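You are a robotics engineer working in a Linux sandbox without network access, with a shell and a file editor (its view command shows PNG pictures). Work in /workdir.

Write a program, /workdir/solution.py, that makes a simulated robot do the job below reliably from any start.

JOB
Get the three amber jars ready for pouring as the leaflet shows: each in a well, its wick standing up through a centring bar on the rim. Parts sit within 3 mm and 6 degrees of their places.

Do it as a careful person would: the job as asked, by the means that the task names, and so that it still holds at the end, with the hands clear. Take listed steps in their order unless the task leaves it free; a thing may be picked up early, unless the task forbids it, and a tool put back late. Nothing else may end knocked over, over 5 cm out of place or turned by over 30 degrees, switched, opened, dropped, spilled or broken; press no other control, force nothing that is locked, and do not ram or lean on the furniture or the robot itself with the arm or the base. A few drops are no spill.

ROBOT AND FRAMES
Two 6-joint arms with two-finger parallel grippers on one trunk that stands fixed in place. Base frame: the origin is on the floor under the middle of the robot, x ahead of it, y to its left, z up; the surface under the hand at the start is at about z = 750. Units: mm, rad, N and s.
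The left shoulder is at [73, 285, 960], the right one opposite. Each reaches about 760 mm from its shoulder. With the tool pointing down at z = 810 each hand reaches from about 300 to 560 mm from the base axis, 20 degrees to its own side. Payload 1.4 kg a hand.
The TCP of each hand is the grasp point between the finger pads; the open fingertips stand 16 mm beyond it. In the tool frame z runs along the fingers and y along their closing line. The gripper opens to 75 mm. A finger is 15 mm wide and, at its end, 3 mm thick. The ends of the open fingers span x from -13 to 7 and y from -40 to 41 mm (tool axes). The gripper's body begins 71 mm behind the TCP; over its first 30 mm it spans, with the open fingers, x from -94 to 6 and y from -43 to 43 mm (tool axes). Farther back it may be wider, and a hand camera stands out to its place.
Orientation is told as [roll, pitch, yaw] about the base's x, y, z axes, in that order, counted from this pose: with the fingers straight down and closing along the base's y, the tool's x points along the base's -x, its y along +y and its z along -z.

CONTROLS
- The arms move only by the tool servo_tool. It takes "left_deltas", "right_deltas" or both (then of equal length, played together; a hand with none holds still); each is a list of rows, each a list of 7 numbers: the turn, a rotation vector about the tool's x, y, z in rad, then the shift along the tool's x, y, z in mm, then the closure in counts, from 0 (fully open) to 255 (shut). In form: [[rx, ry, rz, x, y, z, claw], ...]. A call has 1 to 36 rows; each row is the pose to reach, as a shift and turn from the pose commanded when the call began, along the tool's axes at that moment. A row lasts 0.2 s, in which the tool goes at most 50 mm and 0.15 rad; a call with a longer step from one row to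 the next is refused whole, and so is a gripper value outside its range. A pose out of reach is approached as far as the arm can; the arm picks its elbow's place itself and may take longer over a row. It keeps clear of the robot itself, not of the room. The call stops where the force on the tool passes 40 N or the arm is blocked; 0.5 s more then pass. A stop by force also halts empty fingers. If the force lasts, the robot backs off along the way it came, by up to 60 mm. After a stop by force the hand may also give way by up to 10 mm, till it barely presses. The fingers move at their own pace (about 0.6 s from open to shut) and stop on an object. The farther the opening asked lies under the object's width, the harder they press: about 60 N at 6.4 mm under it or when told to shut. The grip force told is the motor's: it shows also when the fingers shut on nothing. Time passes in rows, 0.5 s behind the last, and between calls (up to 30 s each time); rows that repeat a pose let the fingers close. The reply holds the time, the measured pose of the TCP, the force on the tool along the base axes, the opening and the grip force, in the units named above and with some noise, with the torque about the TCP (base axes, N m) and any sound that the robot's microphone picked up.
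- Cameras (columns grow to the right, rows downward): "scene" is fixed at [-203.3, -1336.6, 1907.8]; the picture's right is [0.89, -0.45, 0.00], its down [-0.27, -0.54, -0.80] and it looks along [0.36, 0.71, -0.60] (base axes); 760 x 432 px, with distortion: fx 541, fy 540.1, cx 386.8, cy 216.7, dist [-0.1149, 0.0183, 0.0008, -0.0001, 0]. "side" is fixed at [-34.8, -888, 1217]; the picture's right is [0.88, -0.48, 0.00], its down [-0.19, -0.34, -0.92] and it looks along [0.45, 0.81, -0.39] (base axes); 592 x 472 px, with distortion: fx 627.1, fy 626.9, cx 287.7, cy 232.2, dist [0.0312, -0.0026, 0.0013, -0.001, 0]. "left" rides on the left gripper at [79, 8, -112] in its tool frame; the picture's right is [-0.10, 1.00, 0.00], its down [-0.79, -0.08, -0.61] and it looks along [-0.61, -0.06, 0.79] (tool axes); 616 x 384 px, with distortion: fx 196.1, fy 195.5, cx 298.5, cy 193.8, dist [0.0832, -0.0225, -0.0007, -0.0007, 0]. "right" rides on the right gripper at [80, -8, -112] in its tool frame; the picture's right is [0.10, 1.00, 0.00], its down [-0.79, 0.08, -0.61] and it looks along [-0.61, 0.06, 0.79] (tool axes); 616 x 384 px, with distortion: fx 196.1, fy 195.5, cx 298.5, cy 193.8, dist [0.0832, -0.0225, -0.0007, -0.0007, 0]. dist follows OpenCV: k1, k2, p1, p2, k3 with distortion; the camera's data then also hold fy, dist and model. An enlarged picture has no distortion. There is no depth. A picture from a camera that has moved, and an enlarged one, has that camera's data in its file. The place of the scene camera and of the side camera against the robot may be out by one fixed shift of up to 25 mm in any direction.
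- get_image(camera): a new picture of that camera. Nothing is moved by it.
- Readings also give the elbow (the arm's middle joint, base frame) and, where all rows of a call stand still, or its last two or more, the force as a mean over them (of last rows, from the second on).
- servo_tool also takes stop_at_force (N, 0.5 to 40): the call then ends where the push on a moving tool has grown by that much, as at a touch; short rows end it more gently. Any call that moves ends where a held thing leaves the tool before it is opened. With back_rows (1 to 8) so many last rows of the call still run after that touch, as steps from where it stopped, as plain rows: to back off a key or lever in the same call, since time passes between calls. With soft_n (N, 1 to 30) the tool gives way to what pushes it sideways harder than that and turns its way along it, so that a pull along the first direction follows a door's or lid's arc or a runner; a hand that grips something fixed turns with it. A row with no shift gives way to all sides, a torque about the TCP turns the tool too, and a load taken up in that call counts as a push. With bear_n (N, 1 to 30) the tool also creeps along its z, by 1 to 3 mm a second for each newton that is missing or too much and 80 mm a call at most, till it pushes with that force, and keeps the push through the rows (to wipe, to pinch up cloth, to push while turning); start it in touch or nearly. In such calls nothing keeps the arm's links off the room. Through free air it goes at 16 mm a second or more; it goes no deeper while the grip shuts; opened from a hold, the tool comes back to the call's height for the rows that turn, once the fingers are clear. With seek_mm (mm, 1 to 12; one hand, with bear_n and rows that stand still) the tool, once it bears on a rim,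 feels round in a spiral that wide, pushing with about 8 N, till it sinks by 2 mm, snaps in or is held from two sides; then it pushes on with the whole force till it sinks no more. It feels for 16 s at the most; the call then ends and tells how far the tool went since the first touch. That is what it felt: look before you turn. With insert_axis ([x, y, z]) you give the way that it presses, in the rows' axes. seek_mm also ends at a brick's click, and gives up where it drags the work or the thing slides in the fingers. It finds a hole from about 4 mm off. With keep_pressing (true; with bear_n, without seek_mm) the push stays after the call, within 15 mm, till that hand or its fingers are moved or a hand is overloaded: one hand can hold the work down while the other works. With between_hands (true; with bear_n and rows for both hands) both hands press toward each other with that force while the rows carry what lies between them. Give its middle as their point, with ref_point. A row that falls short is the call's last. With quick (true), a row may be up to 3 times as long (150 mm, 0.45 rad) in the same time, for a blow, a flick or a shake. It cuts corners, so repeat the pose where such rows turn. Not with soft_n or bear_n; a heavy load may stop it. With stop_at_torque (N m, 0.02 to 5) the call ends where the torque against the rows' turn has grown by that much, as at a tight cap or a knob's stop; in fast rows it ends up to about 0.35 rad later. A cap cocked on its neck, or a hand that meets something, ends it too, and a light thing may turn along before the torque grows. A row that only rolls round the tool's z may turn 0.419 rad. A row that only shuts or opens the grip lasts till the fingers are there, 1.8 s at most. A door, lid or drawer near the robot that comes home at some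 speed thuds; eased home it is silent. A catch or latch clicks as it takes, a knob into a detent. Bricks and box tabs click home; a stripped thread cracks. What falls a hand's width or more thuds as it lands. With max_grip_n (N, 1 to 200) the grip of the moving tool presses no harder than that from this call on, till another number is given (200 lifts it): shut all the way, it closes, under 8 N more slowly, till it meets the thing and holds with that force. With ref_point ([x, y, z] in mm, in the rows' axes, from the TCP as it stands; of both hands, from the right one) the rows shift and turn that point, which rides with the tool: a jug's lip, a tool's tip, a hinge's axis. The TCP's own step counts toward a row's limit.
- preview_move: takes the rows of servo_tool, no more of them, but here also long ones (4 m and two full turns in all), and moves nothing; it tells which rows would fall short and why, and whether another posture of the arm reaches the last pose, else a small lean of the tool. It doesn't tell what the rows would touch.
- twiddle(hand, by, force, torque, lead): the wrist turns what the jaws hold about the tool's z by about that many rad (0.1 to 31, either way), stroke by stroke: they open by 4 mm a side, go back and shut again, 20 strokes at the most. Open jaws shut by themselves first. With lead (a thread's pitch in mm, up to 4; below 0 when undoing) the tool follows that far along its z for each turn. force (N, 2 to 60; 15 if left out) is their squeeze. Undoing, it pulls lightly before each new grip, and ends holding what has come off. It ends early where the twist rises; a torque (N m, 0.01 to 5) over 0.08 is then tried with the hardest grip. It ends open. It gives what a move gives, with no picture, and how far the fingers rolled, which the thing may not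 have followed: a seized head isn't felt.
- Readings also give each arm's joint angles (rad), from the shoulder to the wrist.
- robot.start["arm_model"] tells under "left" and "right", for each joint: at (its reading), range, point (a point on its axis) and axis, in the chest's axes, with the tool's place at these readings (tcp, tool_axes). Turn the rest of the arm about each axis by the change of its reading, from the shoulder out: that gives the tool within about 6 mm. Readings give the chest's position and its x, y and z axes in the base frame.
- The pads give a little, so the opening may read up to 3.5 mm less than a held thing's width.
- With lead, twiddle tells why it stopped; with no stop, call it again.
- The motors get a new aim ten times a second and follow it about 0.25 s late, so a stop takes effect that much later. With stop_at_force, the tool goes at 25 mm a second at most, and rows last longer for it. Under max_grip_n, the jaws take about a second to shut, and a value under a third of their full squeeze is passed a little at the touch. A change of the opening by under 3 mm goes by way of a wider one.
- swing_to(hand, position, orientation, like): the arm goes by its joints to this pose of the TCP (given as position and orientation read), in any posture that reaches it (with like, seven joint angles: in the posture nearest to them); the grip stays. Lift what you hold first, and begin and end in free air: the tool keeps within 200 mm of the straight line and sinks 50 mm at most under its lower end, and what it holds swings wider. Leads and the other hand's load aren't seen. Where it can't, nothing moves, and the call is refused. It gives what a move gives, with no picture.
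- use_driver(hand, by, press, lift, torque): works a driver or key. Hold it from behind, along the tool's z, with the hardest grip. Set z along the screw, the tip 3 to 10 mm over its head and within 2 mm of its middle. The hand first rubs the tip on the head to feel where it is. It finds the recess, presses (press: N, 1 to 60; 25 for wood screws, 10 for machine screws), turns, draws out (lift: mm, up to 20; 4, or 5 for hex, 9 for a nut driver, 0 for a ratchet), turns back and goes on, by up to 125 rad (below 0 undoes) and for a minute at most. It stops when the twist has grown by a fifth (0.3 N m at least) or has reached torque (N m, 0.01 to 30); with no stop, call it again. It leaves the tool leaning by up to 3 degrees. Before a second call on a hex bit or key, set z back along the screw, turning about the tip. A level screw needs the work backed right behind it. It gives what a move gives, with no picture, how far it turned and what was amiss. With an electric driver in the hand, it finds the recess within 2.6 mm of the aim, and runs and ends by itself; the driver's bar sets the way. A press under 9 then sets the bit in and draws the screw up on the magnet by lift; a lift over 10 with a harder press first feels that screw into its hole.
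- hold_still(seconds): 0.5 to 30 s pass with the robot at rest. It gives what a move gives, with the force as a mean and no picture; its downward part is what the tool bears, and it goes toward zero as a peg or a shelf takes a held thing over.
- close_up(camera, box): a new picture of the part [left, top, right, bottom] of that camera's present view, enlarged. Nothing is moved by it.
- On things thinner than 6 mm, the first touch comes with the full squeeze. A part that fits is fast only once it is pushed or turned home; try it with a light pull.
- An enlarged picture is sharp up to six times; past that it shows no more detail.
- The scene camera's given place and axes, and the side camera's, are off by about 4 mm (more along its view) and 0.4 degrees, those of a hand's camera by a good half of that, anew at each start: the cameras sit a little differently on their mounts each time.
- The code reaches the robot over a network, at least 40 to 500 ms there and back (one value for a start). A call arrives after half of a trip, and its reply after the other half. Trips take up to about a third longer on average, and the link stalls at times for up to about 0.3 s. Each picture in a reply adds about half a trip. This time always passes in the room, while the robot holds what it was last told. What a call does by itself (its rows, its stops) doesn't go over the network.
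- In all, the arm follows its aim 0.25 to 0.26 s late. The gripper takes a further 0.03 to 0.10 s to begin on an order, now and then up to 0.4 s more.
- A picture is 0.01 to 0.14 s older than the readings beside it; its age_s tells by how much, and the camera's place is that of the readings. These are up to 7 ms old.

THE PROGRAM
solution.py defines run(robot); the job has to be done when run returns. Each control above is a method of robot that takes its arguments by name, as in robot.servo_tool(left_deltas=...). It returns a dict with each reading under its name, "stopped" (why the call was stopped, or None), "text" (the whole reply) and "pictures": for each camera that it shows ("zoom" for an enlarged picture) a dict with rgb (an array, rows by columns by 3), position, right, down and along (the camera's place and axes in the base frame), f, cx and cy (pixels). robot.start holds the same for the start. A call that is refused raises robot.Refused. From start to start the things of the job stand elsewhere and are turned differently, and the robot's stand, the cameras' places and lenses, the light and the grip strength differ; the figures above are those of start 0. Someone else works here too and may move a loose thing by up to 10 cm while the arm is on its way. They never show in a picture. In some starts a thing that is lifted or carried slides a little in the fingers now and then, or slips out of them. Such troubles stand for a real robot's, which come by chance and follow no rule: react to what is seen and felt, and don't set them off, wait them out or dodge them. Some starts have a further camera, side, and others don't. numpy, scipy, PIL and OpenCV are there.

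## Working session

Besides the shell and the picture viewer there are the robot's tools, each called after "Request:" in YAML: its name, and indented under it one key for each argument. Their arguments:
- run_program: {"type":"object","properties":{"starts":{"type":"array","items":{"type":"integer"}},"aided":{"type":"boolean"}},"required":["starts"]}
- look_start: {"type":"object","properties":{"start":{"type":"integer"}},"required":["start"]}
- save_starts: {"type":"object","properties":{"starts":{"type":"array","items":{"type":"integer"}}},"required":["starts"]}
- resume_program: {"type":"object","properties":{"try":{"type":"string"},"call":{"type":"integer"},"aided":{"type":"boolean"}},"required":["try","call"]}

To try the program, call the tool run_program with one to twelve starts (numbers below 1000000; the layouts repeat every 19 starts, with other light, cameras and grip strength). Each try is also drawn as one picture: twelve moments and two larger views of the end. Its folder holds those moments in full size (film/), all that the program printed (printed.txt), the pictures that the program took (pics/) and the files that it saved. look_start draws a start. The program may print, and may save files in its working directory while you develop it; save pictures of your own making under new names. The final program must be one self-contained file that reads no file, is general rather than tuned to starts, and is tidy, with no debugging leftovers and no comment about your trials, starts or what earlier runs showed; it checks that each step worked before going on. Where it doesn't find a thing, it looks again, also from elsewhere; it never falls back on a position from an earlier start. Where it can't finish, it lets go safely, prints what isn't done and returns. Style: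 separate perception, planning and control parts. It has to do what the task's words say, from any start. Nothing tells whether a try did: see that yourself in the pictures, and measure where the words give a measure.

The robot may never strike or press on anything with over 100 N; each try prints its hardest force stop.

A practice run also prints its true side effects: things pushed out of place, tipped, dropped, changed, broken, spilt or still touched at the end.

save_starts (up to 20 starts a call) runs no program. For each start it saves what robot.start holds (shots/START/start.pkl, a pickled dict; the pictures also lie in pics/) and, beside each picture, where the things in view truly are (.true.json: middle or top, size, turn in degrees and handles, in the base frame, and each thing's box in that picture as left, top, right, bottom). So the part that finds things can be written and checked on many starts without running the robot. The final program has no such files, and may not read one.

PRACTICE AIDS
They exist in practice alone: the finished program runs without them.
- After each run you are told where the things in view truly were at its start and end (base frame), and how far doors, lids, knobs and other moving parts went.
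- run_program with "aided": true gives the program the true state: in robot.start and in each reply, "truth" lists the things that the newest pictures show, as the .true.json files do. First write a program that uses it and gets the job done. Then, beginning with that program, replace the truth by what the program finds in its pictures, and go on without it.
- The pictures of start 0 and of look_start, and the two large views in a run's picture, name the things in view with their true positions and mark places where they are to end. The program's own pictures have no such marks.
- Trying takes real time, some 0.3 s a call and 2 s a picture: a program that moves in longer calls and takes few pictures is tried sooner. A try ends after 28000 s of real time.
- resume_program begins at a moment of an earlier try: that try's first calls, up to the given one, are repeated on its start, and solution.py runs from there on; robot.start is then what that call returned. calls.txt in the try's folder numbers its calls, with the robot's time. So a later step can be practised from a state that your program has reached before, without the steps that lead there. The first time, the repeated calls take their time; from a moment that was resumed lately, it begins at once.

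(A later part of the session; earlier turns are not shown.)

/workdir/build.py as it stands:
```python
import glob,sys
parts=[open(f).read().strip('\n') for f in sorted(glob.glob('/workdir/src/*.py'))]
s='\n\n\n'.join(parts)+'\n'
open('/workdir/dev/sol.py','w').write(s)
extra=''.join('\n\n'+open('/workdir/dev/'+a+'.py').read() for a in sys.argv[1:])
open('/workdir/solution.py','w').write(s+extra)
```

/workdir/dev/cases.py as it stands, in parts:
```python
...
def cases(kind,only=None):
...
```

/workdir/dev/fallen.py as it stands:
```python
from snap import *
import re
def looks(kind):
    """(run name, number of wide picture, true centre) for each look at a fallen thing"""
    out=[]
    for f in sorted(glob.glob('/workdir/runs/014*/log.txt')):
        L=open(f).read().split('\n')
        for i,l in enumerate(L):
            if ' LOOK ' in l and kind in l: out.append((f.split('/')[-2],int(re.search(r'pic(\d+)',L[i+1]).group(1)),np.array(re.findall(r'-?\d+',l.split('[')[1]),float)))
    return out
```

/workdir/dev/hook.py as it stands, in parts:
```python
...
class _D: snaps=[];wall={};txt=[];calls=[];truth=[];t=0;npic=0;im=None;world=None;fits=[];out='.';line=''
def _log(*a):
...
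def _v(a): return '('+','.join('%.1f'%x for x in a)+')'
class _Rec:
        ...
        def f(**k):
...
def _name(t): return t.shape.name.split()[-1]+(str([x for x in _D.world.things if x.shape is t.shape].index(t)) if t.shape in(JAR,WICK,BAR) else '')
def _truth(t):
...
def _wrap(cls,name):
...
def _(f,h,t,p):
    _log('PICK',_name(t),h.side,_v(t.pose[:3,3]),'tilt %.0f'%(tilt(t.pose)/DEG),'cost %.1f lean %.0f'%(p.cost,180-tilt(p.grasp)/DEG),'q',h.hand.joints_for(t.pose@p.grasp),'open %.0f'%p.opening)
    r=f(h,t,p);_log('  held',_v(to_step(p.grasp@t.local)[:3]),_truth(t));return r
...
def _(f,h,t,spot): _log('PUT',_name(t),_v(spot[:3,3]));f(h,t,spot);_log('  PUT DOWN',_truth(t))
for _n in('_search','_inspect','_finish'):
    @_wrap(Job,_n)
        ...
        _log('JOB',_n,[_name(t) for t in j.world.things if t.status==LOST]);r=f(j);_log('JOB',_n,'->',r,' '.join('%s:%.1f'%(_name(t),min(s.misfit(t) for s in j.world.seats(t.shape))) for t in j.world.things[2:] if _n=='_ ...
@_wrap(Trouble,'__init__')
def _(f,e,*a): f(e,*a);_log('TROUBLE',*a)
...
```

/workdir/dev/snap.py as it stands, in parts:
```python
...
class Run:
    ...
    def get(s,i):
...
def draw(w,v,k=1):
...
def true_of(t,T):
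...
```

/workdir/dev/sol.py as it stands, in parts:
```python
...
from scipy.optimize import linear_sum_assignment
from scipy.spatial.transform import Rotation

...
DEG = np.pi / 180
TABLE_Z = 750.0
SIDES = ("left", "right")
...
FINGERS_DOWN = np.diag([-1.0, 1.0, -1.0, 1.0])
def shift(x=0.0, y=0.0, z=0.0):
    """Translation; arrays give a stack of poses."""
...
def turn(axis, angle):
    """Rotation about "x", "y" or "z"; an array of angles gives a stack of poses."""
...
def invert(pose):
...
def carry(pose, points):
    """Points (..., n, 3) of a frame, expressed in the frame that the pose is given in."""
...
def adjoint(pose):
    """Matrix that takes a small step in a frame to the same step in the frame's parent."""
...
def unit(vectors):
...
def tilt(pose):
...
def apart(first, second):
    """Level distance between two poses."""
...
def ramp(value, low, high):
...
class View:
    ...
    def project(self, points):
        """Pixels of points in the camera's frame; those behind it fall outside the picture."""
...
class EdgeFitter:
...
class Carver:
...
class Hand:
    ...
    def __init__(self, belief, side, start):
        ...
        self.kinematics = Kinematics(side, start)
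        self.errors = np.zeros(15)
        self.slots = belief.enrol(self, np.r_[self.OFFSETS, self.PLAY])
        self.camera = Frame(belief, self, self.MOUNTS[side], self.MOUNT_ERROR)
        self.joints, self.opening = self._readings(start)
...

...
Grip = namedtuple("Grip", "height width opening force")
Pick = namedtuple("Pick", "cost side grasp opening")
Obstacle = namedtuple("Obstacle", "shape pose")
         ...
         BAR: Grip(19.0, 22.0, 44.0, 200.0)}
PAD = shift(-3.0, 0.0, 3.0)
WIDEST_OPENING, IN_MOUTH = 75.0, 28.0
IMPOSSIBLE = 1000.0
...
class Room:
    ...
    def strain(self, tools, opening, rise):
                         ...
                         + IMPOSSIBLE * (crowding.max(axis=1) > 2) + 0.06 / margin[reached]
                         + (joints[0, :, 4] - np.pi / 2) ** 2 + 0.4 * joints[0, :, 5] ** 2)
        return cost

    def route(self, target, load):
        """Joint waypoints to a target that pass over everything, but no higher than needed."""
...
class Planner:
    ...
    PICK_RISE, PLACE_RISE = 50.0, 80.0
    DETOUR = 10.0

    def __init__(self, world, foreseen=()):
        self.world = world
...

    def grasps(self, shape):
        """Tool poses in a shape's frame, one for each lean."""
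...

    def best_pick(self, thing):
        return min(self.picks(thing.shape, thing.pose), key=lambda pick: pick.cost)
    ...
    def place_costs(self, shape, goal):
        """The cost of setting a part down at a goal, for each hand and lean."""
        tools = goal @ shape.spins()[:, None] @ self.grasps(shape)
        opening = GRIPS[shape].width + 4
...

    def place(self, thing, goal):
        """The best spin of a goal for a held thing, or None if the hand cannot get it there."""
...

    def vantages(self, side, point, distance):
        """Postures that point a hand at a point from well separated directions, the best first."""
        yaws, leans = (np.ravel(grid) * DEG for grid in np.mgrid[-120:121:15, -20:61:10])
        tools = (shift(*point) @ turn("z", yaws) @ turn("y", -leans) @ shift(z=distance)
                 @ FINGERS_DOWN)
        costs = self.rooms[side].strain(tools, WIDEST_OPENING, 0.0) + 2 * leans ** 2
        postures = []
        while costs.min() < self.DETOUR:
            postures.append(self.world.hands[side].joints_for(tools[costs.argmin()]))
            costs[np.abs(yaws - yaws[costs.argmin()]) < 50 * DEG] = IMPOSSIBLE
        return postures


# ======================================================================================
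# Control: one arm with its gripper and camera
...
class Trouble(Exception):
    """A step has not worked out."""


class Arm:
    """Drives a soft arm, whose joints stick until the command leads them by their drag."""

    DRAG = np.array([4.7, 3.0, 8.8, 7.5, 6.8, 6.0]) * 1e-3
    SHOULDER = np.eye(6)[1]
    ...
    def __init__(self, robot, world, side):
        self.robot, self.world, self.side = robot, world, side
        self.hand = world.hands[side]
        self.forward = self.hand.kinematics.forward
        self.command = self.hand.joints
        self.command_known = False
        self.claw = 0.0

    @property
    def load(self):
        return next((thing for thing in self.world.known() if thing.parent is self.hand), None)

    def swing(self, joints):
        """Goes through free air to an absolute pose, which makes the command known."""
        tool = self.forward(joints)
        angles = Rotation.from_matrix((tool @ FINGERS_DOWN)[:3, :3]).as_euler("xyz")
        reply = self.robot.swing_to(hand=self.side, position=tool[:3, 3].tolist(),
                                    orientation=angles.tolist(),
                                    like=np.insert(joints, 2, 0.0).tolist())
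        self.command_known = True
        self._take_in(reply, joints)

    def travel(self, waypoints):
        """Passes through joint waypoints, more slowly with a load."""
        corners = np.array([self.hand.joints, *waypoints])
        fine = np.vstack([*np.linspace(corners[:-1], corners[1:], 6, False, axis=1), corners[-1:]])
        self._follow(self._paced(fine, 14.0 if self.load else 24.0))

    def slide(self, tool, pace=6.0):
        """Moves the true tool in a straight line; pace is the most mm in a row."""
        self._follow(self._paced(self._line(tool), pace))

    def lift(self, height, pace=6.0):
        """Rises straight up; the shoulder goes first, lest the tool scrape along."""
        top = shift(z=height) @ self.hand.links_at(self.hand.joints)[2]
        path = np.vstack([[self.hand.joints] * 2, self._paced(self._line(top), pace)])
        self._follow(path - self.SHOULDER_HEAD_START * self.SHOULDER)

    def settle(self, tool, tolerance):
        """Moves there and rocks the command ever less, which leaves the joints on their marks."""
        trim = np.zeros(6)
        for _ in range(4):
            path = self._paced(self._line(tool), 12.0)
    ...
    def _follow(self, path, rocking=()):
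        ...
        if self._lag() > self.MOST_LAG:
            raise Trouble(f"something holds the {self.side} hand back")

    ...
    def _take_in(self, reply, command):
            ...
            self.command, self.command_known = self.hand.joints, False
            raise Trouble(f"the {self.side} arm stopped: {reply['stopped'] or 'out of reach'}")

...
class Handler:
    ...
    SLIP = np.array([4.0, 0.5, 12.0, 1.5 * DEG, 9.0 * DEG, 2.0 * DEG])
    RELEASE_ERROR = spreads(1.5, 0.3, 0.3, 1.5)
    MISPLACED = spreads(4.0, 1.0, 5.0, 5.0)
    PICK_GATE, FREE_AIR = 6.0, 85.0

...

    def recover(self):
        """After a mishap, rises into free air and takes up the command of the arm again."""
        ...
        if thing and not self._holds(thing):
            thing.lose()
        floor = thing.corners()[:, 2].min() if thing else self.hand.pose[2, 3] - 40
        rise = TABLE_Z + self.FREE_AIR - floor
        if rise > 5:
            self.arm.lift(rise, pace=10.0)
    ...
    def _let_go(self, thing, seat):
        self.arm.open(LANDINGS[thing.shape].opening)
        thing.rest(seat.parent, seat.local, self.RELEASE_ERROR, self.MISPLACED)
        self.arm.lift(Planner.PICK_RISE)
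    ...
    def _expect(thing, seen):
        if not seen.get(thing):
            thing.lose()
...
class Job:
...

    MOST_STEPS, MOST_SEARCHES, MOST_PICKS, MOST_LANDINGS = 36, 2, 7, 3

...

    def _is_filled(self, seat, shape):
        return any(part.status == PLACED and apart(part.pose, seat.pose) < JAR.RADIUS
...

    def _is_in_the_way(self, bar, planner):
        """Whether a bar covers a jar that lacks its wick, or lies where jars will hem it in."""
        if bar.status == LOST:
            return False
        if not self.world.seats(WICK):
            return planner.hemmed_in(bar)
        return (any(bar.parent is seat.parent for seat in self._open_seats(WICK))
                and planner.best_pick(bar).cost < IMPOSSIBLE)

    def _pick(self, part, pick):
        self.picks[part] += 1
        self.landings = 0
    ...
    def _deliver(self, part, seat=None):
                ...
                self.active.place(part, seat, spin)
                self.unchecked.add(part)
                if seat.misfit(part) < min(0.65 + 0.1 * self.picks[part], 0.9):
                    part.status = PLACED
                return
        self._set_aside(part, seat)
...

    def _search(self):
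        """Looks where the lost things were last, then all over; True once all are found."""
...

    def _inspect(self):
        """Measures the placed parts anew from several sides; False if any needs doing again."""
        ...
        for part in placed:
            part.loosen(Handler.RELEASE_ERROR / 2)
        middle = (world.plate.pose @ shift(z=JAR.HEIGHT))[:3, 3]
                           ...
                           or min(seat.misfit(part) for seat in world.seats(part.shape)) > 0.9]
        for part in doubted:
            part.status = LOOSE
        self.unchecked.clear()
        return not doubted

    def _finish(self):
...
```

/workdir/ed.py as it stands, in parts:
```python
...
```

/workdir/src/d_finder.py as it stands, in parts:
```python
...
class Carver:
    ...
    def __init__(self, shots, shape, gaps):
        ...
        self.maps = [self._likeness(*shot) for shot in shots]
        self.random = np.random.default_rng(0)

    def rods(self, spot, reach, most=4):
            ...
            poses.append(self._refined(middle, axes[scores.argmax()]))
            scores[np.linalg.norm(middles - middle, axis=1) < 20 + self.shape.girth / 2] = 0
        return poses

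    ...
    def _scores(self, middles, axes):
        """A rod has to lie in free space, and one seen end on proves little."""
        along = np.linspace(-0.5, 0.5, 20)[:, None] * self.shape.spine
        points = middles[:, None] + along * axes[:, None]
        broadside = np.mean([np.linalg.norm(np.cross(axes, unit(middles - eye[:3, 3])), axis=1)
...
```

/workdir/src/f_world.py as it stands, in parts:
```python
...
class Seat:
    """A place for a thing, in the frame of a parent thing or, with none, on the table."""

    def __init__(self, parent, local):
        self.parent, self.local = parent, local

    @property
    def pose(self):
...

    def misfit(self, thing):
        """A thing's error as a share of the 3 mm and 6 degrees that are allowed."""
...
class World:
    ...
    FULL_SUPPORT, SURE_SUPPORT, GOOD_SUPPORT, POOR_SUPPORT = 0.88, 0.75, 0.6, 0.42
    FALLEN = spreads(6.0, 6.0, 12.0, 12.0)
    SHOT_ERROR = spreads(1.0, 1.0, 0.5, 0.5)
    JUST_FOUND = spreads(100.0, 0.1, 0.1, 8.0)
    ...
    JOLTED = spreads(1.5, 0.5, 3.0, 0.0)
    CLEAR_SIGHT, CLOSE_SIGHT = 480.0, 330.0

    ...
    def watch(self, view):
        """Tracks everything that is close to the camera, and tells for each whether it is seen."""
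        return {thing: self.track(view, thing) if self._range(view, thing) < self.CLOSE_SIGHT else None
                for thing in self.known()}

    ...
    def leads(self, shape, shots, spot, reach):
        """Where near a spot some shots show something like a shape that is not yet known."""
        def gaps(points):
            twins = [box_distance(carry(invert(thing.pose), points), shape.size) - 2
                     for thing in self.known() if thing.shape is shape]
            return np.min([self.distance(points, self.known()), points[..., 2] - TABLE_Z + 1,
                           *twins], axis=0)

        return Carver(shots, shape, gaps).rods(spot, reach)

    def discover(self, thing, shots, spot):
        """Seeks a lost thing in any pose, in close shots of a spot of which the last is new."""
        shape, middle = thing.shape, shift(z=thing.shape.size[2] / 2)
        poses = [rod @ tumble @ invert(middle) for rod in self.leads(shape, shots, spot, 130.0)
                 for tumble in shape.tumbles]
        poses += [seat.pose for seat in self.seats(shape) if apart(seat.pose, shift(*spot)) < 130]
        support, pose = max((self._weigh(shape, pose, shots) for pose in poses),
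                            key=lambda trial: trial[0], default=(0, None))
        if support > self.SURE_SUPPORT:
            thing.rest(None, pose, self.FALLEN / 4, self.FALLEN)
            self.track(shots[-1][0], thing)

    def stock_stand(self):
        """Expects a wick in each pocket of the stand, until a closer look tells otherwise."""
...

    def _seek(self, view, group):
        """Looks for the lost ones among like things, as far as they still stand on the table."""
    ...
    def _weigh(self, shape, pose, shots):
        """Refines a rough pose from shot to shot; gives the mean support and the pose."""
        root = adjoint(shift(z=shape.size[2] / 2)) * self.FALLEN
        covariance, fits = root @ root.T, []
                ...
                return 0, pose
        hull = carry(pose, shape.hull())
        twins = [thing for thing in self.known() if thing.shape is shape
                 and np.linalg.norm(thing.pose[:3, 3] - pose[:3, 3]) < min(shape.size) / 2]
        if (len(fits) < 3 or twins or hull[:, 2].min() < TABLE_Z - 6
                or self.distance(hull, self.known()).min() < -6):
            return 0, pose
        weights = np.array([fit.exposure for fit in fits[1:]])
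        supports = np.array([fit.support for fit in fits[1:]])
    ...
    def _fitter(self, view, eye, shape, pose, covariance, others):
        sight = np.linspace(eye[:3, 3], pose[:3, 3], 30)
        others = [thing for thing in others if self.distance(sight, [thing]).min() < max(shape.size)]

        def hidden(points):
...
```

```bash
cd /workdir && python build.py hook && cd dev && cat > t3.py <<'EOF'
from cases import *
for num,n,c,shape,w,shots,T in cases(sys.argv[1],[int(a) for a in sys.argv[2:]] or None):
    keep=[(t,t.status) for t in w.parts[shape]];u=min(T,key=lambda u:np.linalg.norm(c-u['centre']));out=[];t0=time.process_time();hit='MISS'
    for t in w.parts[shape]:
        if np.linalg.norm(t.corners().mean(0)-c)<10: t.lose()
    for t in [x for x in w.parts[shape] if x.status==LOST]:
        sc=[];w._weigh=lambda *a:(sc.append(World._weigh(w,*a)),sc[-1])[1]
        w.discover(t,shots,c+[20,-20,0]);best=max([s for s,p in sc]+[0])
        if t.status==LOST: out.append('none %.2f'%best);break
        v=true_of(t,T);e=t.corners().mean(0)-v['centre'];out.append('%.2f e%.0f %d/%d'%(best,np.linalg.norm(e),tilt(t.pose)/DEG,v['tilt']))
        if v is u: hit='ok';break
    print(num,n[4:],c,u['tilt'],len(shots),hit,out,'cpu %.0f'%(time.process_time()-t0))
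    for t,s in keep:
        if s==LOST: t.lose()
        else: t.status=s
EOF
(python t3.py wick > /tmp/w.txt 2>&1 & (python t3.py bar; python t3.py jar) > /tmp/b.txt 2>&1; wait; cat /tmp/w.txt; grep -v ' ok ' /tmp/b.txt; grep -c ' ok ' /tmp/b.txt)
```

```text
0 start0 [ 319. -258.  755.] 96 4 MISS ['none 0.70'] cpu 4
1 start0 [ 319. -355.  763.] 93 3 ok ['0.79 e8 90/93'] cpu 3
2 start0 [ 447. -158.  815.] 0 4 ok ['0.80 e165 91/0'] cpu 4
3 start1 [521. -86. 815.] 0 4 MISS ['0.88 e4 44/45', 'none 0.00'] cpu 8
4 start1 [ 512. -142.  801.] 45 4 ok ['0.89 e4 45/45'] cpu 4
5 start1 [ 567. -202.  791.] 0 4 ok ['0.97 e5 0/0'] cpu 4
6 start2 [ 422. -172.  786.] 124 4 MISS ['0.86 e3 96/96', '0.83 e2 95/94', 'none 0.72'] cpu 12
7 start2 [ 430. -179.  793.] 94 4 ok ['0.87 e2 95/96', '0.79 e7 89/94'] cpu 8
8 start2 [ 493. -119.  755.] 96 4 ok ['0.90 e1 94/96'] cpu 4
9 start4 [464. -88. 815.] 0 4 MISS ['0.91 e4 112/113', 'none 0.00'] cpu 8
10 start4 [ 442. -122.  775.] 85 4 MISS ['0.88 e7 112/113', 'none 0.65'] cpu 8
11 start4 [ 524. -101.  767.] 113 4 ok ['0.93 e4 112/113'] cpu 3
12 start5 [ 456. -169.  815.] 0 3 ok ['0.87 e5 2/0', '0.90 e16 113/81', '0.77 e3 0/0'] cpu 9
13 start5 [499. -91. 815.] 0 2 MISS ['none 0.50'] cpu 2
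14 start5 [ 575. -177.  766.] 81 4 MISS ['none 0.00'] cpu 3
15 start7 [ 352. -229.  801.] 0 4 MISS ['0.93 e3 0/0', '0.82 e12 83/86', 'none 0.74'] cpu 13
16 start7 [ 393. -207.  791.] 0 4 ok ['0.96 e3 0/0'] cpu 4
17 start7 [ 458. -180.  763.] 86 4 ok ['0.96 e3 0/0', '0.87 e2 84/86'] cpu 8
18 start9 [ 462. -160.  777.] 87 4 ok ['0.92 e5 1/0', '0.95 e4 1/0', '0.88 e4 86/87'] cpu 12
19 start9 [ 497. -247.  791.] 0 3 ok ['0.96 e3 2/0'] cpu 3
20 start9 [ 506. -136.  815.] 0 4 ok ['0.89 e4 1/0'] cpu 4
8 start2 [ 423. -143.  780.] 0 4 MISS ['0.85 e2 22/23', 'none 0.73'] cpu 12
4 start1 [762. 215. 776.] 90 1 MISS ['none 0.00'] cpu 16
5 start1 [515. -50. 791.] 0 4 MISS ['none 0.00'] cpu 12
11 start4 [464. -49. 791.] 0 4 MISS ['none 0.00'] cpu 8
17 start7 [ 366. -138.  791.] 0 4 MISS ['none 0.00'] cpu 13
20 start9 [466. -51. 791.] 0 4 MISS ['0.90 e3 90/90', 'none 0.67'] cpu 31
36
```

```bash
cd /workdir/dev && cat > t7.py <<'EOF'
from cases import *
import sol
ims=[]
for num,n,c,shape,w,shots,T in cases(sys.argv[1],[int(a) for a in sys.argv[2:]]):
    rods=w.leads(shape,shots,c+[20,-20,0],130.)
    print(num,n,c)
    F=[];f0=EdgeFitter.fit
    def fit(s): r=f0(s);F.append(r);return r
    EdgeFitter.fit=fit
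    for r in rods:
        print('  rod',r[:3,3],r[:3,0].round(2).tolist())
        if np.linalg.norm(r[:3,3]-c)<30:
            for tb in shape.tumbles[:2]:
                F.clear();s,p=w._weigh(shape,r@tb@shift(z=-shape.size[2]/2),shots);print('      %.2f'%s,['%.2f/%.1f'%(f.support,f.exposure) if f else None for f in F],carry(p,shape.corners()).mean(0),p[:3,2])
    EdgeFitter.fit=f0
    C=Carver(shots,shape,None)
    for (v,eye),m in zip(shots,C.maps):
        im=np.clip(v.rgb*(.6+.8*m[...,None]*[1,0,0]),0,255).astype(np.uint8).copy()
        for r,col in zip(rods,[(255,255,255),(0,255,0),(255,255,0),(0,0,255)]):
            for u in v.project(carry(invert(eye)@r,np.outer(np.linspace(-.5,.5,8),X)*shape.spine)): cv2.circle(im,(round(u[0]),round(u[1])),3,col,-1)
        u=v.project(carry(invert(eye),c[None]))[0];cv2.circle(im,(round(u[0]),round(u[1])),8,(255,0,255),1)
        ims.append(cv2.resize(im,None,fx=.66,fy=.66,interpolation=cv2.INTER_AREA))
    ims+=[0*ims[-1]]*(4-len(shots))
cv2.imwrite('/tmp/a.png',np.vstack([np.hstack(ims[i:i+4]) for i in range(0,len(ims),4)])[...,::-1])
EOF
python t7.py wick 0 3 9 15
```

```text
0 014_start0 [ 319. -258.  755.]
  rod [ 316.9 -258.8  756.8] [-0.32, 0.94, -0.09]
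      0.00 ['0.77/1.0', '0.75/1.0', '0.80/0.8', '0.81/0.8', '0.84/0.8'] [ 326.2 -275.8  748.2] [-0.3  0.9 -0.2]
      0.00 ['0.59/1.0', '0.62/1.0', '0.61/1.0', '0.88/0.7', '0.58/1.0'] [ 315.7 -257.   755.8] [ 0.3 -0.9  0.1]
  rod [ 316.  -258.6  759.5] [0.31, -0.94, 0.13]
      0.65 ['0.60/1.0', '0.60/1.0', '0.61/1.0', '0.91/0.6', '0.58/1.0'] [ 314.1 -258.1  760.9] [ 0.3 -0.9  0.1]
      0.00 ['0.72/1.0', '0.76/1.0', '0.78/0.8', '0.80/0.8', '0.84/0.8'] [ 326.2 -275.9  748.3] [-0.3  0.9 -0.2]
  rod [ 316.9 -258.3  756.1] [0.35, -0.94, -0.04]
      0.00 ['0.59/1.0', '0.62/1.0', '0.61/1.0', '0.89/0.7', '0.58/1.0'] [ 315.7 -257.   756. ] [ 0.3 -0.9  0.1]
      0.00 ['0.79/0.9', '0.74/1.0', '0.78/0.8', '0.82/0.8', '0.84/0.8'] [ 325.8 -275.6  749. ] [-0.3  0.9 -0.1]
  rod [ 324.9 -349.9  762.3] [-0.86, -0.5, -0.01]
3 014_start1 [521. -86. 815.]
  rod [ 515.  -138.7  800.1] [0.37, 0.63, -0.68]
  rod [ 511.2 -134.4  806.4] [-0.34, -0.69, 0.63]
  rod [ 516.1 -139.7  797.9] [-0.39, -0.59, 0.71]
  rod [523.3 -81.9 820.2] [-0.0, -0.01, 1.0]
      0.00 ['0.51/0.6', '0.47/0.7'] [523.3 -81.9 820.2] [-0. -0.  1.]
      0.00 ['0.17/1.0', '0.29/0.7'] [523.3 -81.9 820.2] [ 0.  0. -1.]
9 014_start4 [464. -88. 815.]
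  rod [467.8 -89.  816.2] [0.01, -0.01, 1.0]
      0.00 ['0.42/0.9', '0.34/0.5'] [467.8 -89.  816.2] [ 0. -0.  1.]
      0.00 ['0.30/1.0', '0.30/0.6'] [467.8 -89.  816.2] [-0.  0. -1.]
  rod [ 529.3 -102.3  767. ] [0.75, -0.53, -0.4]
  rod [ 528.4 -103.1  768.9] [-0.75, 0.52, 0.41]
  rod [ 588.7 -121.8  792.8] [-0.05, 0.99, 0.11]
15 014_start7 [ 352. -229.  801.]
  rod [ 455.9 -177.7  761.9] [-0.97, 0.07, -0.22]
  rod [ 392.9 -204.2  792.2] [0.01, 0.02, 1.0]
  rod [ 449.7 -180.2  767.6] [1.0, 0.05, -0.08]
  rod [ 352.  -226.5  805. ] [-0.01, 0.01, 1.0]
      0.93 ['0.86/1.0', '0.97/1.0', '0.92/1.0', '0.99/1.0', '0.92/1.0'] [ 352.1 -226.5  801.6] [0. 0. 1.]
      0.00 ['0.41/1.0', '0.51/1.0'] [ 352.  -226.5  805. ] [ 0. -0. -1.]
```

View /tmp/a.png

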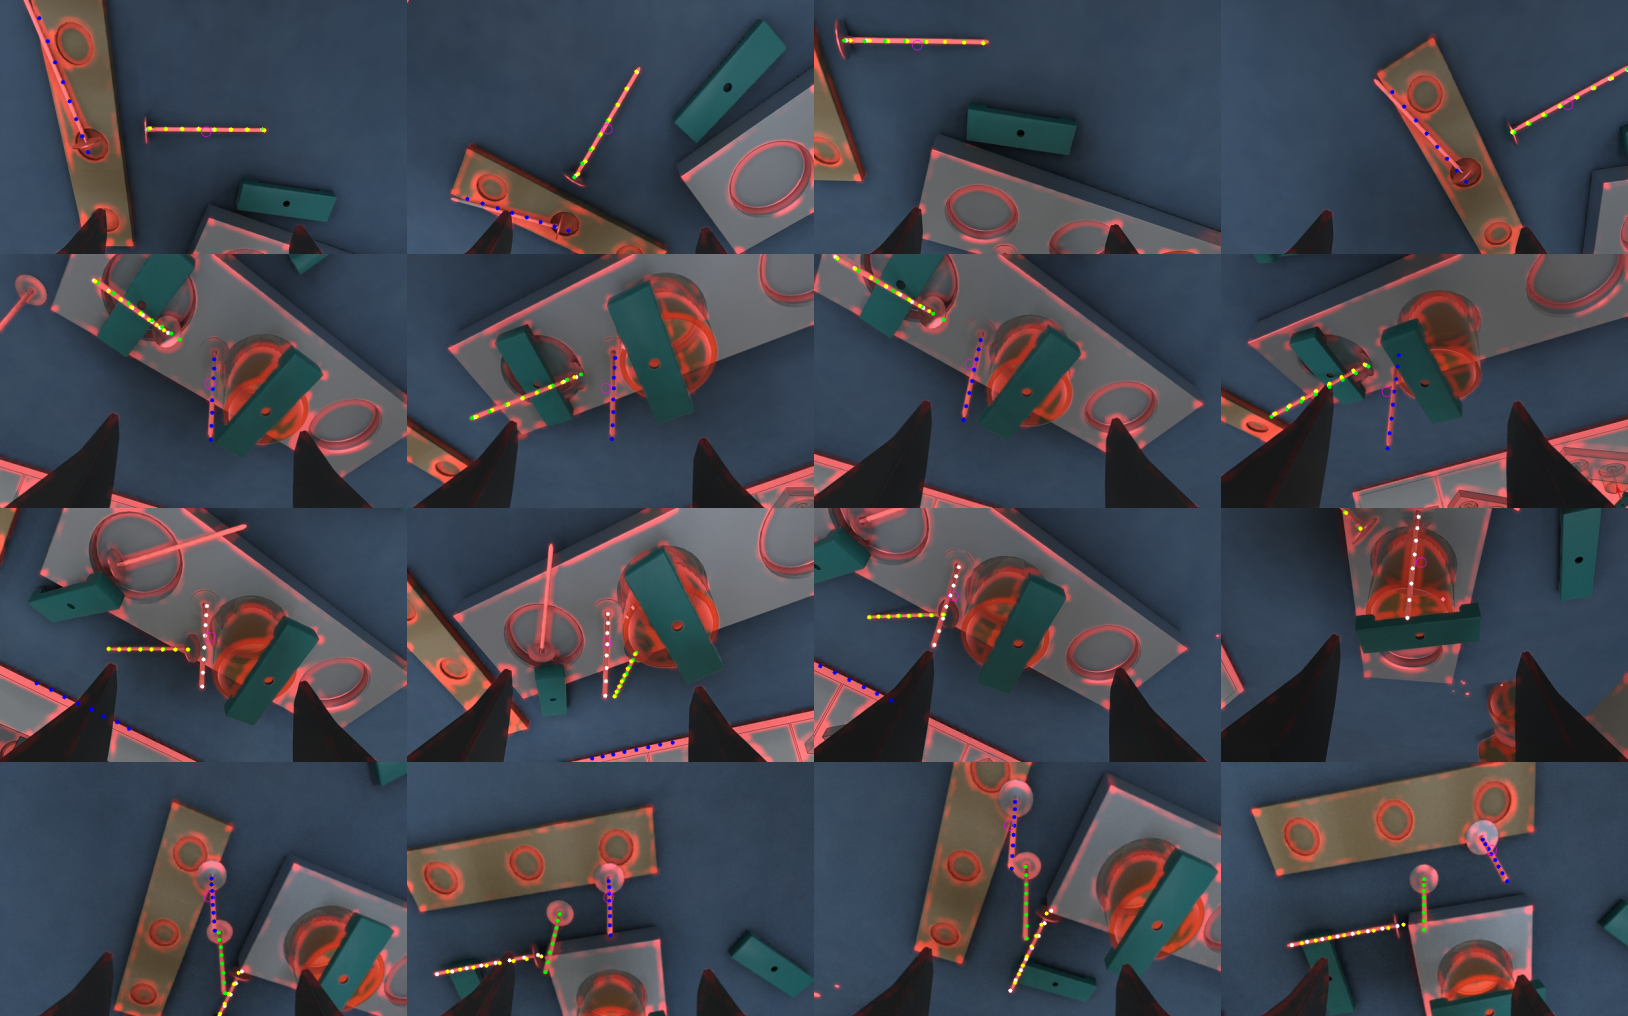

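```bash
cd /workdir && cat > /tmp/e.py <<'EOF'
from ed import *
sub('d_finder','''            scores[np.linalg.norm(middles - middle, axis=1) < 20 + self.shape.girth / 2] = 0
''','''            taken = np.vstack([middle, carry(poses[-1], self.along * X)])
            scores[cdist(middles, taken).min(axis=1) < 12 + self.shape.girth / 2] = 0
''')
sub('d_finder','''        along = np.linspace(-0.5, 0.5, 20)[:, None] * self.shape.spine
        points = middles[:, None] + along * axes[:, None]''','''        points = middles[:, None] + self.along * axes[:, None]''')
sub('d_finder','''        self.random = np.random.default_rng(0)
''','''        self.along = np.linspace(-0.5, 0.5, 20)[:, None] * shape.spine
        self.random = np.random.default_rng(0)
''')
sub('a_geometry','from scipy.spatial.transform','from scipy.spatial.distance import cdist\nfrom scipy.spatial.transform')
sub('f_world','''root = adjoint(shift(z=shape.size[2] / 2)) * self.FALLEN''','''root = adjoint(shift(z=shape.size[2] / 2)) * self.ROD_ERRORS[shape]''')
sub('f_world','''    FALLEN = spreads(6.0, 6.0, 12.0, 12.0)
''','''    ROD_ERRORS = {JAR: spreads(6.0, 6.0, 12.0, 12.0), BAR: spreads(5.0, 5.0, 12.0, 8.0),
                  WICK: spreads(1.2, 3.0, 2.0, 2.0)}
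    ROLLED = spreads(7.0, 2.0, 4.0, 10.0)
''')
sub('f_world','''            thing.rest(None, pose, self.FALLEN / 4, self.FALLEN)''','''            thing.rest(None, pose, 2 * self.SHOT_ERROR, self.ROLLED)''')
EOF
python /tmp/e.py && python build.py hook && cd dev && (python t3.py wick > /tmp/w.txt 2>&1 & (python t3.py bar) > /tmp/b.txt 2>&1; wait; cat /tmp/w.txt /tmp/b.txt| grep -v ' ok ' ; grep -c ' ok ' /tmp/b.txt /tmp/w.txt)
```

```text
3 start1 [521. -86. 815.] 0 4 MISS ['0.88 e4 44/45', 'none 0.68'] cpu 8
7 start2 [ 430. -179.  793.] 94 4 MISS ['0.86 e1 124/124', '0.87 e2 97/96', 'none 0.73'] cpu 11
12 start5 [ 456. -169.  815.] 0 3 MISS ['0.84 e2 81/81', '0.89 e4 1/0', '0.89 e14 102/81'] cpu 9
13 start5 [499. -91. 815.] 0 2 MISS ['0.87 e3 80/81', 'none 0.75'] cpu 4
8 start2 [ 423. -143.  780.] 0 4 MISS ['0.85 e2 22/23', 'none 0.72'] cpu 13
/tmp/b.txt:20
/tmp/w.txt:17
```

```bash
cd /workdir && cat > /tmp/e.py <<'EOF'
from ed import *
# ---- world
sub('f_world','''    """A place for a thing, in the frame of a parent thing or, with none, on the table."""

''','''    """A place for a thing, in the frame of a parent thing or, with none, on the table."""

    SCATTER = spreads(1.5, 0.3, 0.3, 1.5)
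    ASKEW = spreads(4.0, 1.0, 5.0, 5.0)

''')
sub('f_world','''    def misfit(self, thing):''','''    def receive(self, thing):
        thing.rest(self.parent, self.local, self.SCATTER, self.ASKEW)

    def misfit(self, thing):''')
between('f_world','        def gaps(points):','    def stock_stand','''        def gaps(points):
            return np.minimum(self._vacancy(points), self._from_twins(shape, points) - 2)

        return Carver(shots, shape, gaps).rods(spot, reach)

    def discover(self, thing, shots, spot):
        """Seeks a lost part in any pose, in close shots of a spot of which the last is new."""
        shape, seats = thing.shape, self.seats(thing.shape)
        poses = [rod @ tumble @ shift(z=-shape.size[2] / 2)
                 for rod in self.leads(shape, shots, spot, self.NEARBY) for tumble in shape.tumbles]
        poses += [seat.pose for seat in seats if apart(seat.pose, shift(*spot)) < self.NEARBY]
        support, pose = max((self._weigh(shape, pose, shots) for pose in poses),
                            key=lambda trial: trial[0], default=(0, None))
        if support > self.SURE_SUPPORT:
            thing.rest(None, pose, 2 * self.SHOT_ERROR, self.ROLLED)
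            for seat in seats:
                if seat.misfit(thing) < 1.5:
                    seat.receive(thing)
            self.track(shots[-1][0], thing)

''')
between('f_world','        hull = carry(pose, shape.hull())','        weights = np.array','''        hull = carry(pose, shape.hull())
        if (len(fits) < 3 or self._vacancy(hull).min() < -6
                or self._from_twins(shape, hull.mean(axis=0, keepdims=True))[0] < 0):
            return 0, pose
''')
sub('f_world','''    def _seek(self, view, group):''','''    def _vacancy(self, points):
        return np.minimum(self.distance(points, self.known()), points[..., 2] - TABLE_Z + 1)

    def _from_twins(self, shape, points):
        """Distance from the boxes round the known things of a shape."""
        gaps = [box_distance(carry(invert(thing.pose), points), shape.size)
                for thing in self.known() if thing.shape is shape]
        return np.min(gaps + [np.full(points.shape[:-1], 1e3)], axis=0)

    def _seek(self, view, group):''')
sub('f_world','''    CLEAR_SIGHT, CLOSE_SIGHT = 480.0, 330.0''','''    CLEAR_SIGHT, CLOSE_SIGHT, NEARBY = 480.0, 330.0, 130.0''')
sub('f_world','''        return {thing: self.track(view, thing) if self._range(view, thing) < self.CLOSE_SIGHT else None
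                for thing in self.known()}''','''        close = [thing for thing in self.known() if self._range(view, thing) < self.CLOSE_SIGHT]
        return dict.fromkeys(self.things) | {thing: self.track(view, thing) for thing in close}''')
sub('f_world','''        others = [thing for thing in others if self.distance(sight, [thing]).min() < max(shape.size)]''','''        others = [thing for thing in others
                  if self.distance(sight, [thing]).min() < max(shape.size)]''')
sub('e_belief','''        self.errors = np.zeros(15)
''','''        self.errors = np.zeros(15)
        self.dead_ends = []
''')
# ---- planner
sub('g_planner','''Pick = namedtuple("Pick", "cost side grasp opening")''','''Hold = namedtuple("Hold", "point pad opening cost")
Pick = namedtuple("Pick", "cost side grasp hold")''')
sub('g_planner','''PAD = shift(-3.0, 0.0, 3.0)
''','''PAD, FINGERTIP = shift(-3.0, 0.0, 3.0), shift(0.5, 0.0, 12.5)
MAKESHIFTS = {JAR: [Hold(shift(z=35), FINGERTIP, 64.0, 5.0)],
              WICK: [Hold(shift(z=62), FINGERTIP, 16.0, 5.0),
                     Hold(shift(z=38), FINGERTIP, 16.0, 7.0)],
              BAR: [Hold(shift(x, 0, 9), FINGERTIP, 30.0, 5.0) for x in (0, -22, 22)]}
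''')
sub('g_planner','''                         + (joints[0, :, 4] - np.pi / 2) ** 2 + 0.4 * joints[0, :, 5] ** 2)
''','''                         + (joints[0, :, 4] - np.pi / 2) ** 2 + 0.4 * joints[0, :, 5] ** 2)
        for dead_end in self.hand.dead_ends:
            cost[reached] += 6 * ramp(np.linalg.norm(joints[-1] - dead_end, axis=1), 0.7, 0.1)
''')
between('g_planner','    def grasps(self, shape):','    def best_pick','''    def grasps(self, shape, point, pad):
        """Tool poses in a shape's frame that put a pad on a point, for each spin and lean."""
        return shape.spins()[:, None] @ point @ turn("y", -self.LEANS) @ FINGERS_DOWN @ invert(pad)

    def holds(self, shape, pose):
        """The usual ways to take a part. A bar that is taken askew swings square."""
        point, opening = shift(z=GRIPS[shape].height), GRIPS[shape].opening
        if shape is BAR and pose[2, 3] > TABLE_Z + JAR.HEIGHT / 2:
            return [Hold(point, PAD, IN_MOUTH, 0.0)]
        return [Hold(point @ turn("z", skew), PAD, opening + 25 * abs(skew), 2.5 * abs(skew))
                for skew in (self.SKEWS if shape is BAR else [0.0])]

    def picks(self, shape, pose):
        """The best way to take a part, for each hand and lean; fingertips may brush the table."""
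        best = {side: [Pick(IMPOSSIBLE, side, None, None)] * len(self.LEANS) for side in SIDES}
        for hold in self.holds(shape, pose) + MAKESHIFTS[shape]:
            if hold.cost - 2 > min(pick.cost for row in best.values() for pick in row):
                break
            grasps = self.grasps(shape, hold.point, hold.pad)
            tools = shift(z=3.0 * (hold.pad is FINGERTIP)) @ pose @ grasps
            for side, room in self.rooms.items():
                costs = room.strain(tools, hold.opening, self.PICK_RISE) + self.LEAN_COSTS + hold.cost
                for lean, spin in enumerate(costs.argmin(axis=0)):
                    if costs[spin, lean] < best[side][lean].cost:
                        best[side][lean] = Pick(costs[spin, lean], side, grasps[spin, lean], hold)
        return [pick for row in best.values() for pick in row]

''')
sub('g_planner','''goal @ shape.spins()[:, None] @ self.grasps(shape)''','''goal @ self.grasps(shape, shift(z=GRIPS[shape].height), PAD)''')
between('g_planner','    def vantages',None,'''    def vantages(self, side, point, distance):
        """Postures that show a point from up to four well separated directions, the best first."""
        yaws, leans, banks = (np.ravel(grid) * DEG
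                              for grid in np.mgrid[-120:121:15, -20:61:10, -20:21:20])
        tools = (shift(*point) @ turn("z", yaws) @ turn("y", -leans) @ turn("x", banks)
                 @ shift(z=distance) @ FINGERS_DOWN)
        sights = unit((tools @ Hand.MOUNTS[side])[:, :3, 3] - point)
        costs = self.rooms[side].strain(tools, WIDEST_OPENING, 0.0) + 2 * (leans ** 2 + banks ** 2)
        postures = []
        while len(postures) < 4 and costs.min() < self.DETOUR:
            postures.append(self.world.hands[side].joints_for(tools[costs.argmin()]))
            costs[sights @ sights[costs.argmin()] > np.cos(self.PARALLAX)] = IMPOSSIBLE
        return postures
''')
sub('g_planner','''    DETOUR = 10.0
''','''    DETOUR = 10.0
    PARALLAX = 24 * DEG
''')
# ---- arm
sub('h_arm','''    """A step has not worked out."""

''','''    """A step has not worked out."""


class DeadEnd(Trouble):
    """A step has not worked out in this posture of the arm."""

''')
sub('h_arm','raise Trouble(f"something holds','raise DeadEnd(f"something holds')
sub('h_arm','raise Trouble(f"the {self.side} arm stopped','raise DeadEnd(f"the {self.side} arm stopped')
# ---- handler
sub('i_handler','''    RELEASE_ERROR = spreads(1.5, 0.3, 0.3, 1.5)
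    MISPLACED = spreads(4.0, 1.0, 5.0, 5.0)
    PICK_GATE, FREE_AIR = 6.0, 85.0''','''    PICK_GATE, SHORT_LIFT, FREE_AIR = 6.0, 22.0, 85.0''')
between('i_handler','''        self.hand = world.hands[side]''','    def place(self','''        self.hand = world.hands[side]
        self.goal = self.hand.joints

    def go(self, joints):
        self.goal = joints
        if np.abs(self.hand.joints - joints).max() > 0.03:
            self.arm.travel(Room(self.world, self.side).route(joints, self.arm.load))

    def scan(self, joints):
        """Looks over the table from a posture, and gives the shot."""
        self.go(joints)
        self.arm.open(WIDEST_OPENING)
        view = self.arm.look()
        self.world.explore(view)
        return self.world.shot(view)

    def examine(self, thing, spot, postures):
        """Looks at a spot from one posture after another, until a lost thing is found."""
        shots = []
        for joints in postures:
            self.scan(joints)
            if thing.status == LOST and thing.shape in self.world.parts:
                view = self.arm.look_at(spot + 0.85 * World.NEARBY * np.array([X, Y, -X, -Y]))
                self.world.watch(view)
                shots.append(self.world.shot(view))
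                if len(shots) >= min(3, len(postures)):
                    self.world.discover(thing, shots, spot)
            if thing.status != LOST:
                return

    def pick(self, thing, pick):
        self.arm.open(pick.hold.opening)
        self.go(self.hand.joints_for(shift(z=Planner.PICK_RISE) @ thing.pose @ pick.grasp))
        self._look_round()
        self._expect(thing, self._watch(thing.corners()))

        def aim():
            return shift(z=self.PICK_GATE) @ thing.pose @ pick.grasp

        self.arm.slide(shift(z=Planner.PICK_RISE / 2) @ aim())
        self.arm.slide(aim())
        self._expect(thing, self._align(aim, thing, 2.0))
        self.arm.slide(thing.pose @ pick.grasp, pace=3.0)
        self.arm.shut(GRIPS[thing.shape].force)
        if not self._holds(thing):
            self.arm.open(pick.hold.opening)
            raise DeadEnd(f"the fingers have missed the {thing.shape.name}")
        holder, grasped = thing.parent, self.hand.pose
        is_raised = thing.pose[2, 3] - self.world.plate.pose[2, 3] > STAND.size[2]
        point = shift(*pick.hold.point[:3, 3])
        thing.hold(self.hand, self._squared(thing, point), point, self.GRASP_ERROR, self.SLIP)
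        self.arm.lift(LANDINGS[thing.shape].hover if is_raised else self.SHORT_LIFT)
        seen = self._check_load(thing, thing.corners())
        if holder is self.world.stand and not seen[holder]:
            self.arm.slide(grasped, pace=3.0)
            self._let_go(thing, Seat(holder, invert(holder.pose) @ grasped @ thing.local))
            raise Trouble("the stand has come up with the wick")

''')
sub('i_handler','''    def recover(self):''','''    def recover(self, mishap=None):''')
sub('i_handler','''            thing.lose()
        floor''','''            thing.lose()
        elif isinstance(mishap, DeadEnd):
            self.hand.dead_ends.append(self.goal)
        floor''')
sub('i_handler','''        thing.rest(seat.parent, seat.local, self.RELEASE_ERROR, self.MISPLACED)''','''        seat.receive(thing)''')
sub('i_handler','if not seen.get(thing):','if not seen[thing]:')
# ---- job
between('j_job','    MOST_STEPS, MOST','    def _is_filled','''    MOST_STEPS, MOST_PICKS, MOST_LANDINGS = 45, 7, 3
    SEARCH_DISTANCES = (150.0, 120.0, 180.0)

    def __init__(self, robot):
        self.mishaps = (Trouble, robot.Refused)
        self.world = World(robot.start)
        self.handlers = {side: Handler(robot, self.world, side) for side in SIDES}
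        self.active = self.handlers["left"]
        self.picks, self.vain_searches = Counter(), Counter()
        self.landings = 0
        self.unchecked = set()
        self.surveyed = False

    def run(self):
        last_mishap = None
        for _ in range(self.MOST_STEPS):
            try:
                if last_mishap:
                    self.active.recover(last_mishap)
                last_mishap = None
                if not self._step() and self._inspect():
                    break
            except self.mishaps as mishap:
                print(f"Taking stock again: {mishap}.")
                last_mishap = mishap
        self._finish()

    def _step(self):
        """Moves one part or looks for what is lost; False if nothing more can be done."""
        if not self.surveyed:
            self._survey()
        if self.active.arm.load:
            self._deliver(self.active.arm.load)
            return True
        return self._search(1) or self._move_next() or self._search(len(self.SEARCH_DISTANCES))

    def _move_next(self):
        """Moves the part whose turn it is; False if there is none."""
        world = self.world
        if world.plate.status == LOST:
            return False
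        self._accept_seated()
        planner = Planner(world)
        for bar in world.bars:
            if self._is_in_the_way(bar, planner):
                self._pick(bar, planner.best_pick(bar))
                self._set_aside(bar)
                return True
        for shape in world.parts:
            if shape is BAR and self.unchecked & set(world.wicks):
                self._inspect()
                return True
            seats = self._open_seats(shape)
            loose = [part for part in self._loose(shape) if self.picks[part] < self.MOST_PICKS]
            misplaced = [([part], [seat]) for part, seat in product(loose, seats)
                         if apart(part.pose, seat.pose) < 1.7 * JAR.RADIUS]
            for parts, places in [*misplaced, (loose, seats)]:
                if parts and places and (choice := planner.assign(parts, places)):
                    part, seat, pick = choice
                    self._pick(part, pick)
                    self._deliver(part, seat)
                    return True
        return False

    def _accept_seated(self):
        """Counts parts as placed that sit well; more leniently if they were often redone."""
        for shape in self.world.parts:
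            for part, seat in product(self._loose(shape), self._open_seats(shape)):
                if (part.parent is seat.parent
                        and seat.misfit(part) < min(0.65 + 0.1 * self.picks[part], 0.88)):
                    part.status = PLACED
                    self.unchecked.add(part)

    def _loose(self, shape):
        return [part for part in self.world.known() if part.shape is shape and part.status == LOOSE]

''')
between('j_job','    def _is_in_the_way','    def _pick','''    def _is_in_the_way(self, bar, planner):
        """Whether a bar covers the place of a jar or a wick, or lies where jars will hem it in."""
        if bar not in self.world.known() or self.picks[bar] >= self.MOST_PICKS:
            return False
        axis = np.linspace(0, JAR.HEIGHT * Z, 6)
        if any(self.world.distance(carry(seat.pose, axis), [bar]).min() < JAR.RADIUS
               for seat in self._open_seats(JAR) + self._open_seats(WICK)):
            return planner.best_pick(bar).cost < IMPOSSIBLE
        return not self.world.seats(WICK) and planner.hemmed_in(bar)

''')
sub('j_job','''                self.unchecked.add(part)
                if seat.misfit(part) < min(0.65 + 0.1 * self.picks[part], 0.9):
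                    part.status = PLACED
''','')
between('j_job','    def _search(self)','    def _inspect','''    def _search(self, patience):
        """Seeks lost things that were sought less often than that; False if there are none.

        It looks where they were last, then all over the table, then wherever that hints at them.
        """
        world = self.world
        sought = [thing for thing in world.things
                  if thing.status == LOST and self.vain_searches[thing] < patience]
        self.vain_searches.update(sought)
        for thing in sought:
            self._examine(thing, thing.pose)
        shots = []
        for side in sorted(SIDES, key=lambda side: side != self.active.side):
            for outlook in OUTLOOKS + [PARKING[side]]:
                if any(thing.status == LOST for thing in sought):
                    shots.append(self._take_turn(side).scan(posture(world.hands[side], *outlook)))
        for thing in sought:
            if thing.status == LOST and thing.shape in world.parts:
                for lead in world.leads(thing.shape, shots, thing.pose[:3, 3], 3 * World.NEARBY):
                    self._examine(thing, lead)
            if thing.status != LOST:
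                del self.vain_searches[thing]
        return bool(sought)

    def _examine(self, thing, pose):
        """Has the hand with the better view look closely for a thing round a pose."""
        if thing.status == LOST:
            spot = np.r_[pose[:2, 3], TABLE_Z + 10]
            distance = self.SEARCH_DISTANCES[self.vain_searches[thing] - 1]
            planner = Planner(self.world)
            postures = {side: planner.vantages(side, spot, distance) for side in SIDES}
            side = max(SIDES, key=lambda side: (len(postures[side]), side == self.active.side))
            self._take_turn(side).examine(thing, spot, postures[side])

''')
sub('j_job','part.loosen(Handler.RELEASE_ERROR / 2)','part.loosen(Seat.SCATTER / 2)')
sub('j_job','''        for part in doubted:
            part.status = LOOSE
''','''        for part in doubted:
            part.status = LOOSE
            if not sightings[part]:
                part.lose()
''')
sub('/workdir/dev/hook.py',"'open %.0f'%p.opening)","'open %.0f'%p.hold.opening,'TIP' if p.hold.pad is FINGERTIP else '')")
between('/workdir/dev/hook.py',"for _n in('_search','_inspect'","@_wrap(Trouble",'''@_wrap(Handler,'examine')
def _(f,h,t,spot,P): _log('EXAMINE',_name(t),h.side,_v(spot),len(P));f(h,t,spot,P);_log('  EXAMINED',t.status,'tilt %.0f'%(tilt(t.pose)/DEG),_truth(t))
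@_wrap(World,'_weigh')
def _(f,w,shape,pose,shots):
    s,p=f(w,shape,pose,shots);_D.fits=[]
    if s>.68: _D.line+=' w%d@%d'%(100*s,tilt(p)/DEG)
    return s,p
for _n in('_inspect','_finish'):
    @_wrap(Job,_n)
    def _(f,j,_n=_n):
        _log('JOB',_n,[_name(t) for t in j.world.things if t.status==LOST]);r=f(j);_log('JOB',_n,'->',r,' '.join('%s:%.1f'%(_name(t),min(s.misfit(t) for s in j.world.seats(t.shape))) for t in j.world.things[2:] if _n=='_inspect' and j.world.seats(t.shape)));return r
''')
EOF
python /tmp/e.py && python build.py hook && cd dev && time python smoke.py 013_start24 && python t1.py 013_start24 | tail -22
```

```text
All jars are in place.
All wicks are in place.
All centring bars are in place.
t 595.2000000000003
013_start24 75 zoom jar placed sup 0.49 exp 0.75 range 194
013_start24 76 zoom jar placed sup 0.36 exp 0.77 range 209
013_start24 76 zoom wick placed sup 0.32 exp 0.62 range 198
013_start24 86 wide centring bar loose sup 0.02 exp 1.00 range 166
013_start24 106 zoom jar placed sup 0.35 exp 0.58 range 195
('jar', 'held') 19 exp [49. 49. 71. 77.] sup [ 78.  81.  90. 100.]
('wick', 'loose') 16 exp [14. 25. 59. 63.] sup [ 97.  97. 100. 100.]
('wick', 'held') 14 exp [21. 23. 29. 70.] sup [ 97.  98. 100. 100.]
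('wick', 'placed') 80 exp [13. 24. 28. 90.] sup [ 32.  94. 100. 100.]
('centring bar', 'held') 21 exp [55. 58. 62. 65.] sup [90. 90. 92. 94.]
cpu 42.242221623
real	0m27.780s
user	0m25.378s
sys	0m0.773s
```

```bash
cd /workdir && grep -n -E "pic(7[4-7]|10[5-7]) " runs/013_start24/log.txt | cut -c1-200; cd dev && cat > t8.py <<'EOF'
from snap import *
r=Run(sys.argv[1]);ims=[]
for i in map(int,sys.argv[2:]):
    w,v,T=r.get(i);F=[];f0=EdgeFitter.fit
    def fit(s): x=f0(s);F.append((s.shape.name,x and '%.2f/%.1f'%(x.support,x.exposure)));return x
    EdgeFitter.fit=fit;a=draw(w,v)
    (w.watch if v.focal>200 else w.explore)(v);EdgeFitter.fit=f0;print(i,[f for f in F if f[1]]);ims.append(np.hstack([a,draw(w,v)]))
cv2.imwrite('/tmp/a.png',np.vstack(ims)[...,::-1])
EOF
python t8.py 013_start24 75 76 106
```

```text
162:176         pic74 f410 plate:100e6~1.0 stand:100e0 jar0:75/61 jar1:92e6 jar2:79/86 wick0:100e5 wick1:100e5 wick2:100e2
163:178         pic75 f360 plate:100e6~1.8 jar0?:50/50 jar1:95 jar2:76/92~6.9 bar1:100~1.3 wick0:92e5 wick1:91e5 wick2:100e5
164:180         pic76 f480 plate:100e6~2.5 jar0:93e6 jar1:75/69 jar2:34/82~6.9 bar1:94e3 wick0:100e4 wick1:100e5 wick2:100e5
167:185         pic77 f196 plate:100e3~2.3 stand:92e4 bar1:79/93~1.0
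237:258         pic105 f413 plate:100e6 stand:100e1 jar0:88e5 jar1:84/72e4 jar2:88e5 bar0:100 bar1:100e6 bar2:96 wick0:93e2 wick1:100e2
238:260         pic106 f360 plate:98e4~1.9 jar0?:35/36e5 jar1:86/84e4 jar2:65/66e3 bar0:75/100 bar1:96 bar2:87/97~1.7 wick0:96e2 wick1:94e2 wick2:100e3
239:262         pic107 f482 plate:100e6 jar0:94e4 jar1:83/70e5 jar2:91e4 bar0:100e6 bar1:97 bar2:92 wick0:85/75e2 wick1:87/40e2 wick2:100e2
75 [('cooling plate', '1.00/0.6'), ('jar', '0.50/0.8'), ('jar', '0.50/0.8'), ('jar', '0.92/0.8'), ('jar', '0.79/0.8'), ('jar', '0.74/1.0'), ('centring bar', '0.96/0.8'), ('wick', '0.90/0.9'), ('wick', '1.00/0.7'), ('wick', '1.00/0.5')]
76 [('cooling plate', '1.00/0.6'), ('jar', '0.93/0.7'), ('jar', '0.76/0.9'), ('jar', '0.76/0.9'), ('jar', '0.32/0.8'), ('jar', '0.79/0.8'), ('centring bar', '0.87/0.4'), ('centring bar', '0.73/0.4'), ('wick', '1.00/0.5'), ('wick', '1.00/0.7'), ('wick', '1.00/0.8')]
106 [('cooling plate', '0.98/0.4'), ('jar', '0.35/0.6'), ('jar', '0.37/0.6'), ('jar', '0.77/0.5'), ('jar', '0.77/0.5'), ('jar', '0.66/0.5'), ('jar', '0.80/0.4'), ('centring bar', '0.70/0.9'), ('centring bar', '1.00/0.9'), ('centring bar', '0.97/0.9'), ('centring bar', '0.86/0.9'), ('centring bar', '0.94/0.9'), ('wick', '0.97/0.3'), ('wick', '0.92/0.5'), ('wick', '1.00/0.3')]
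```

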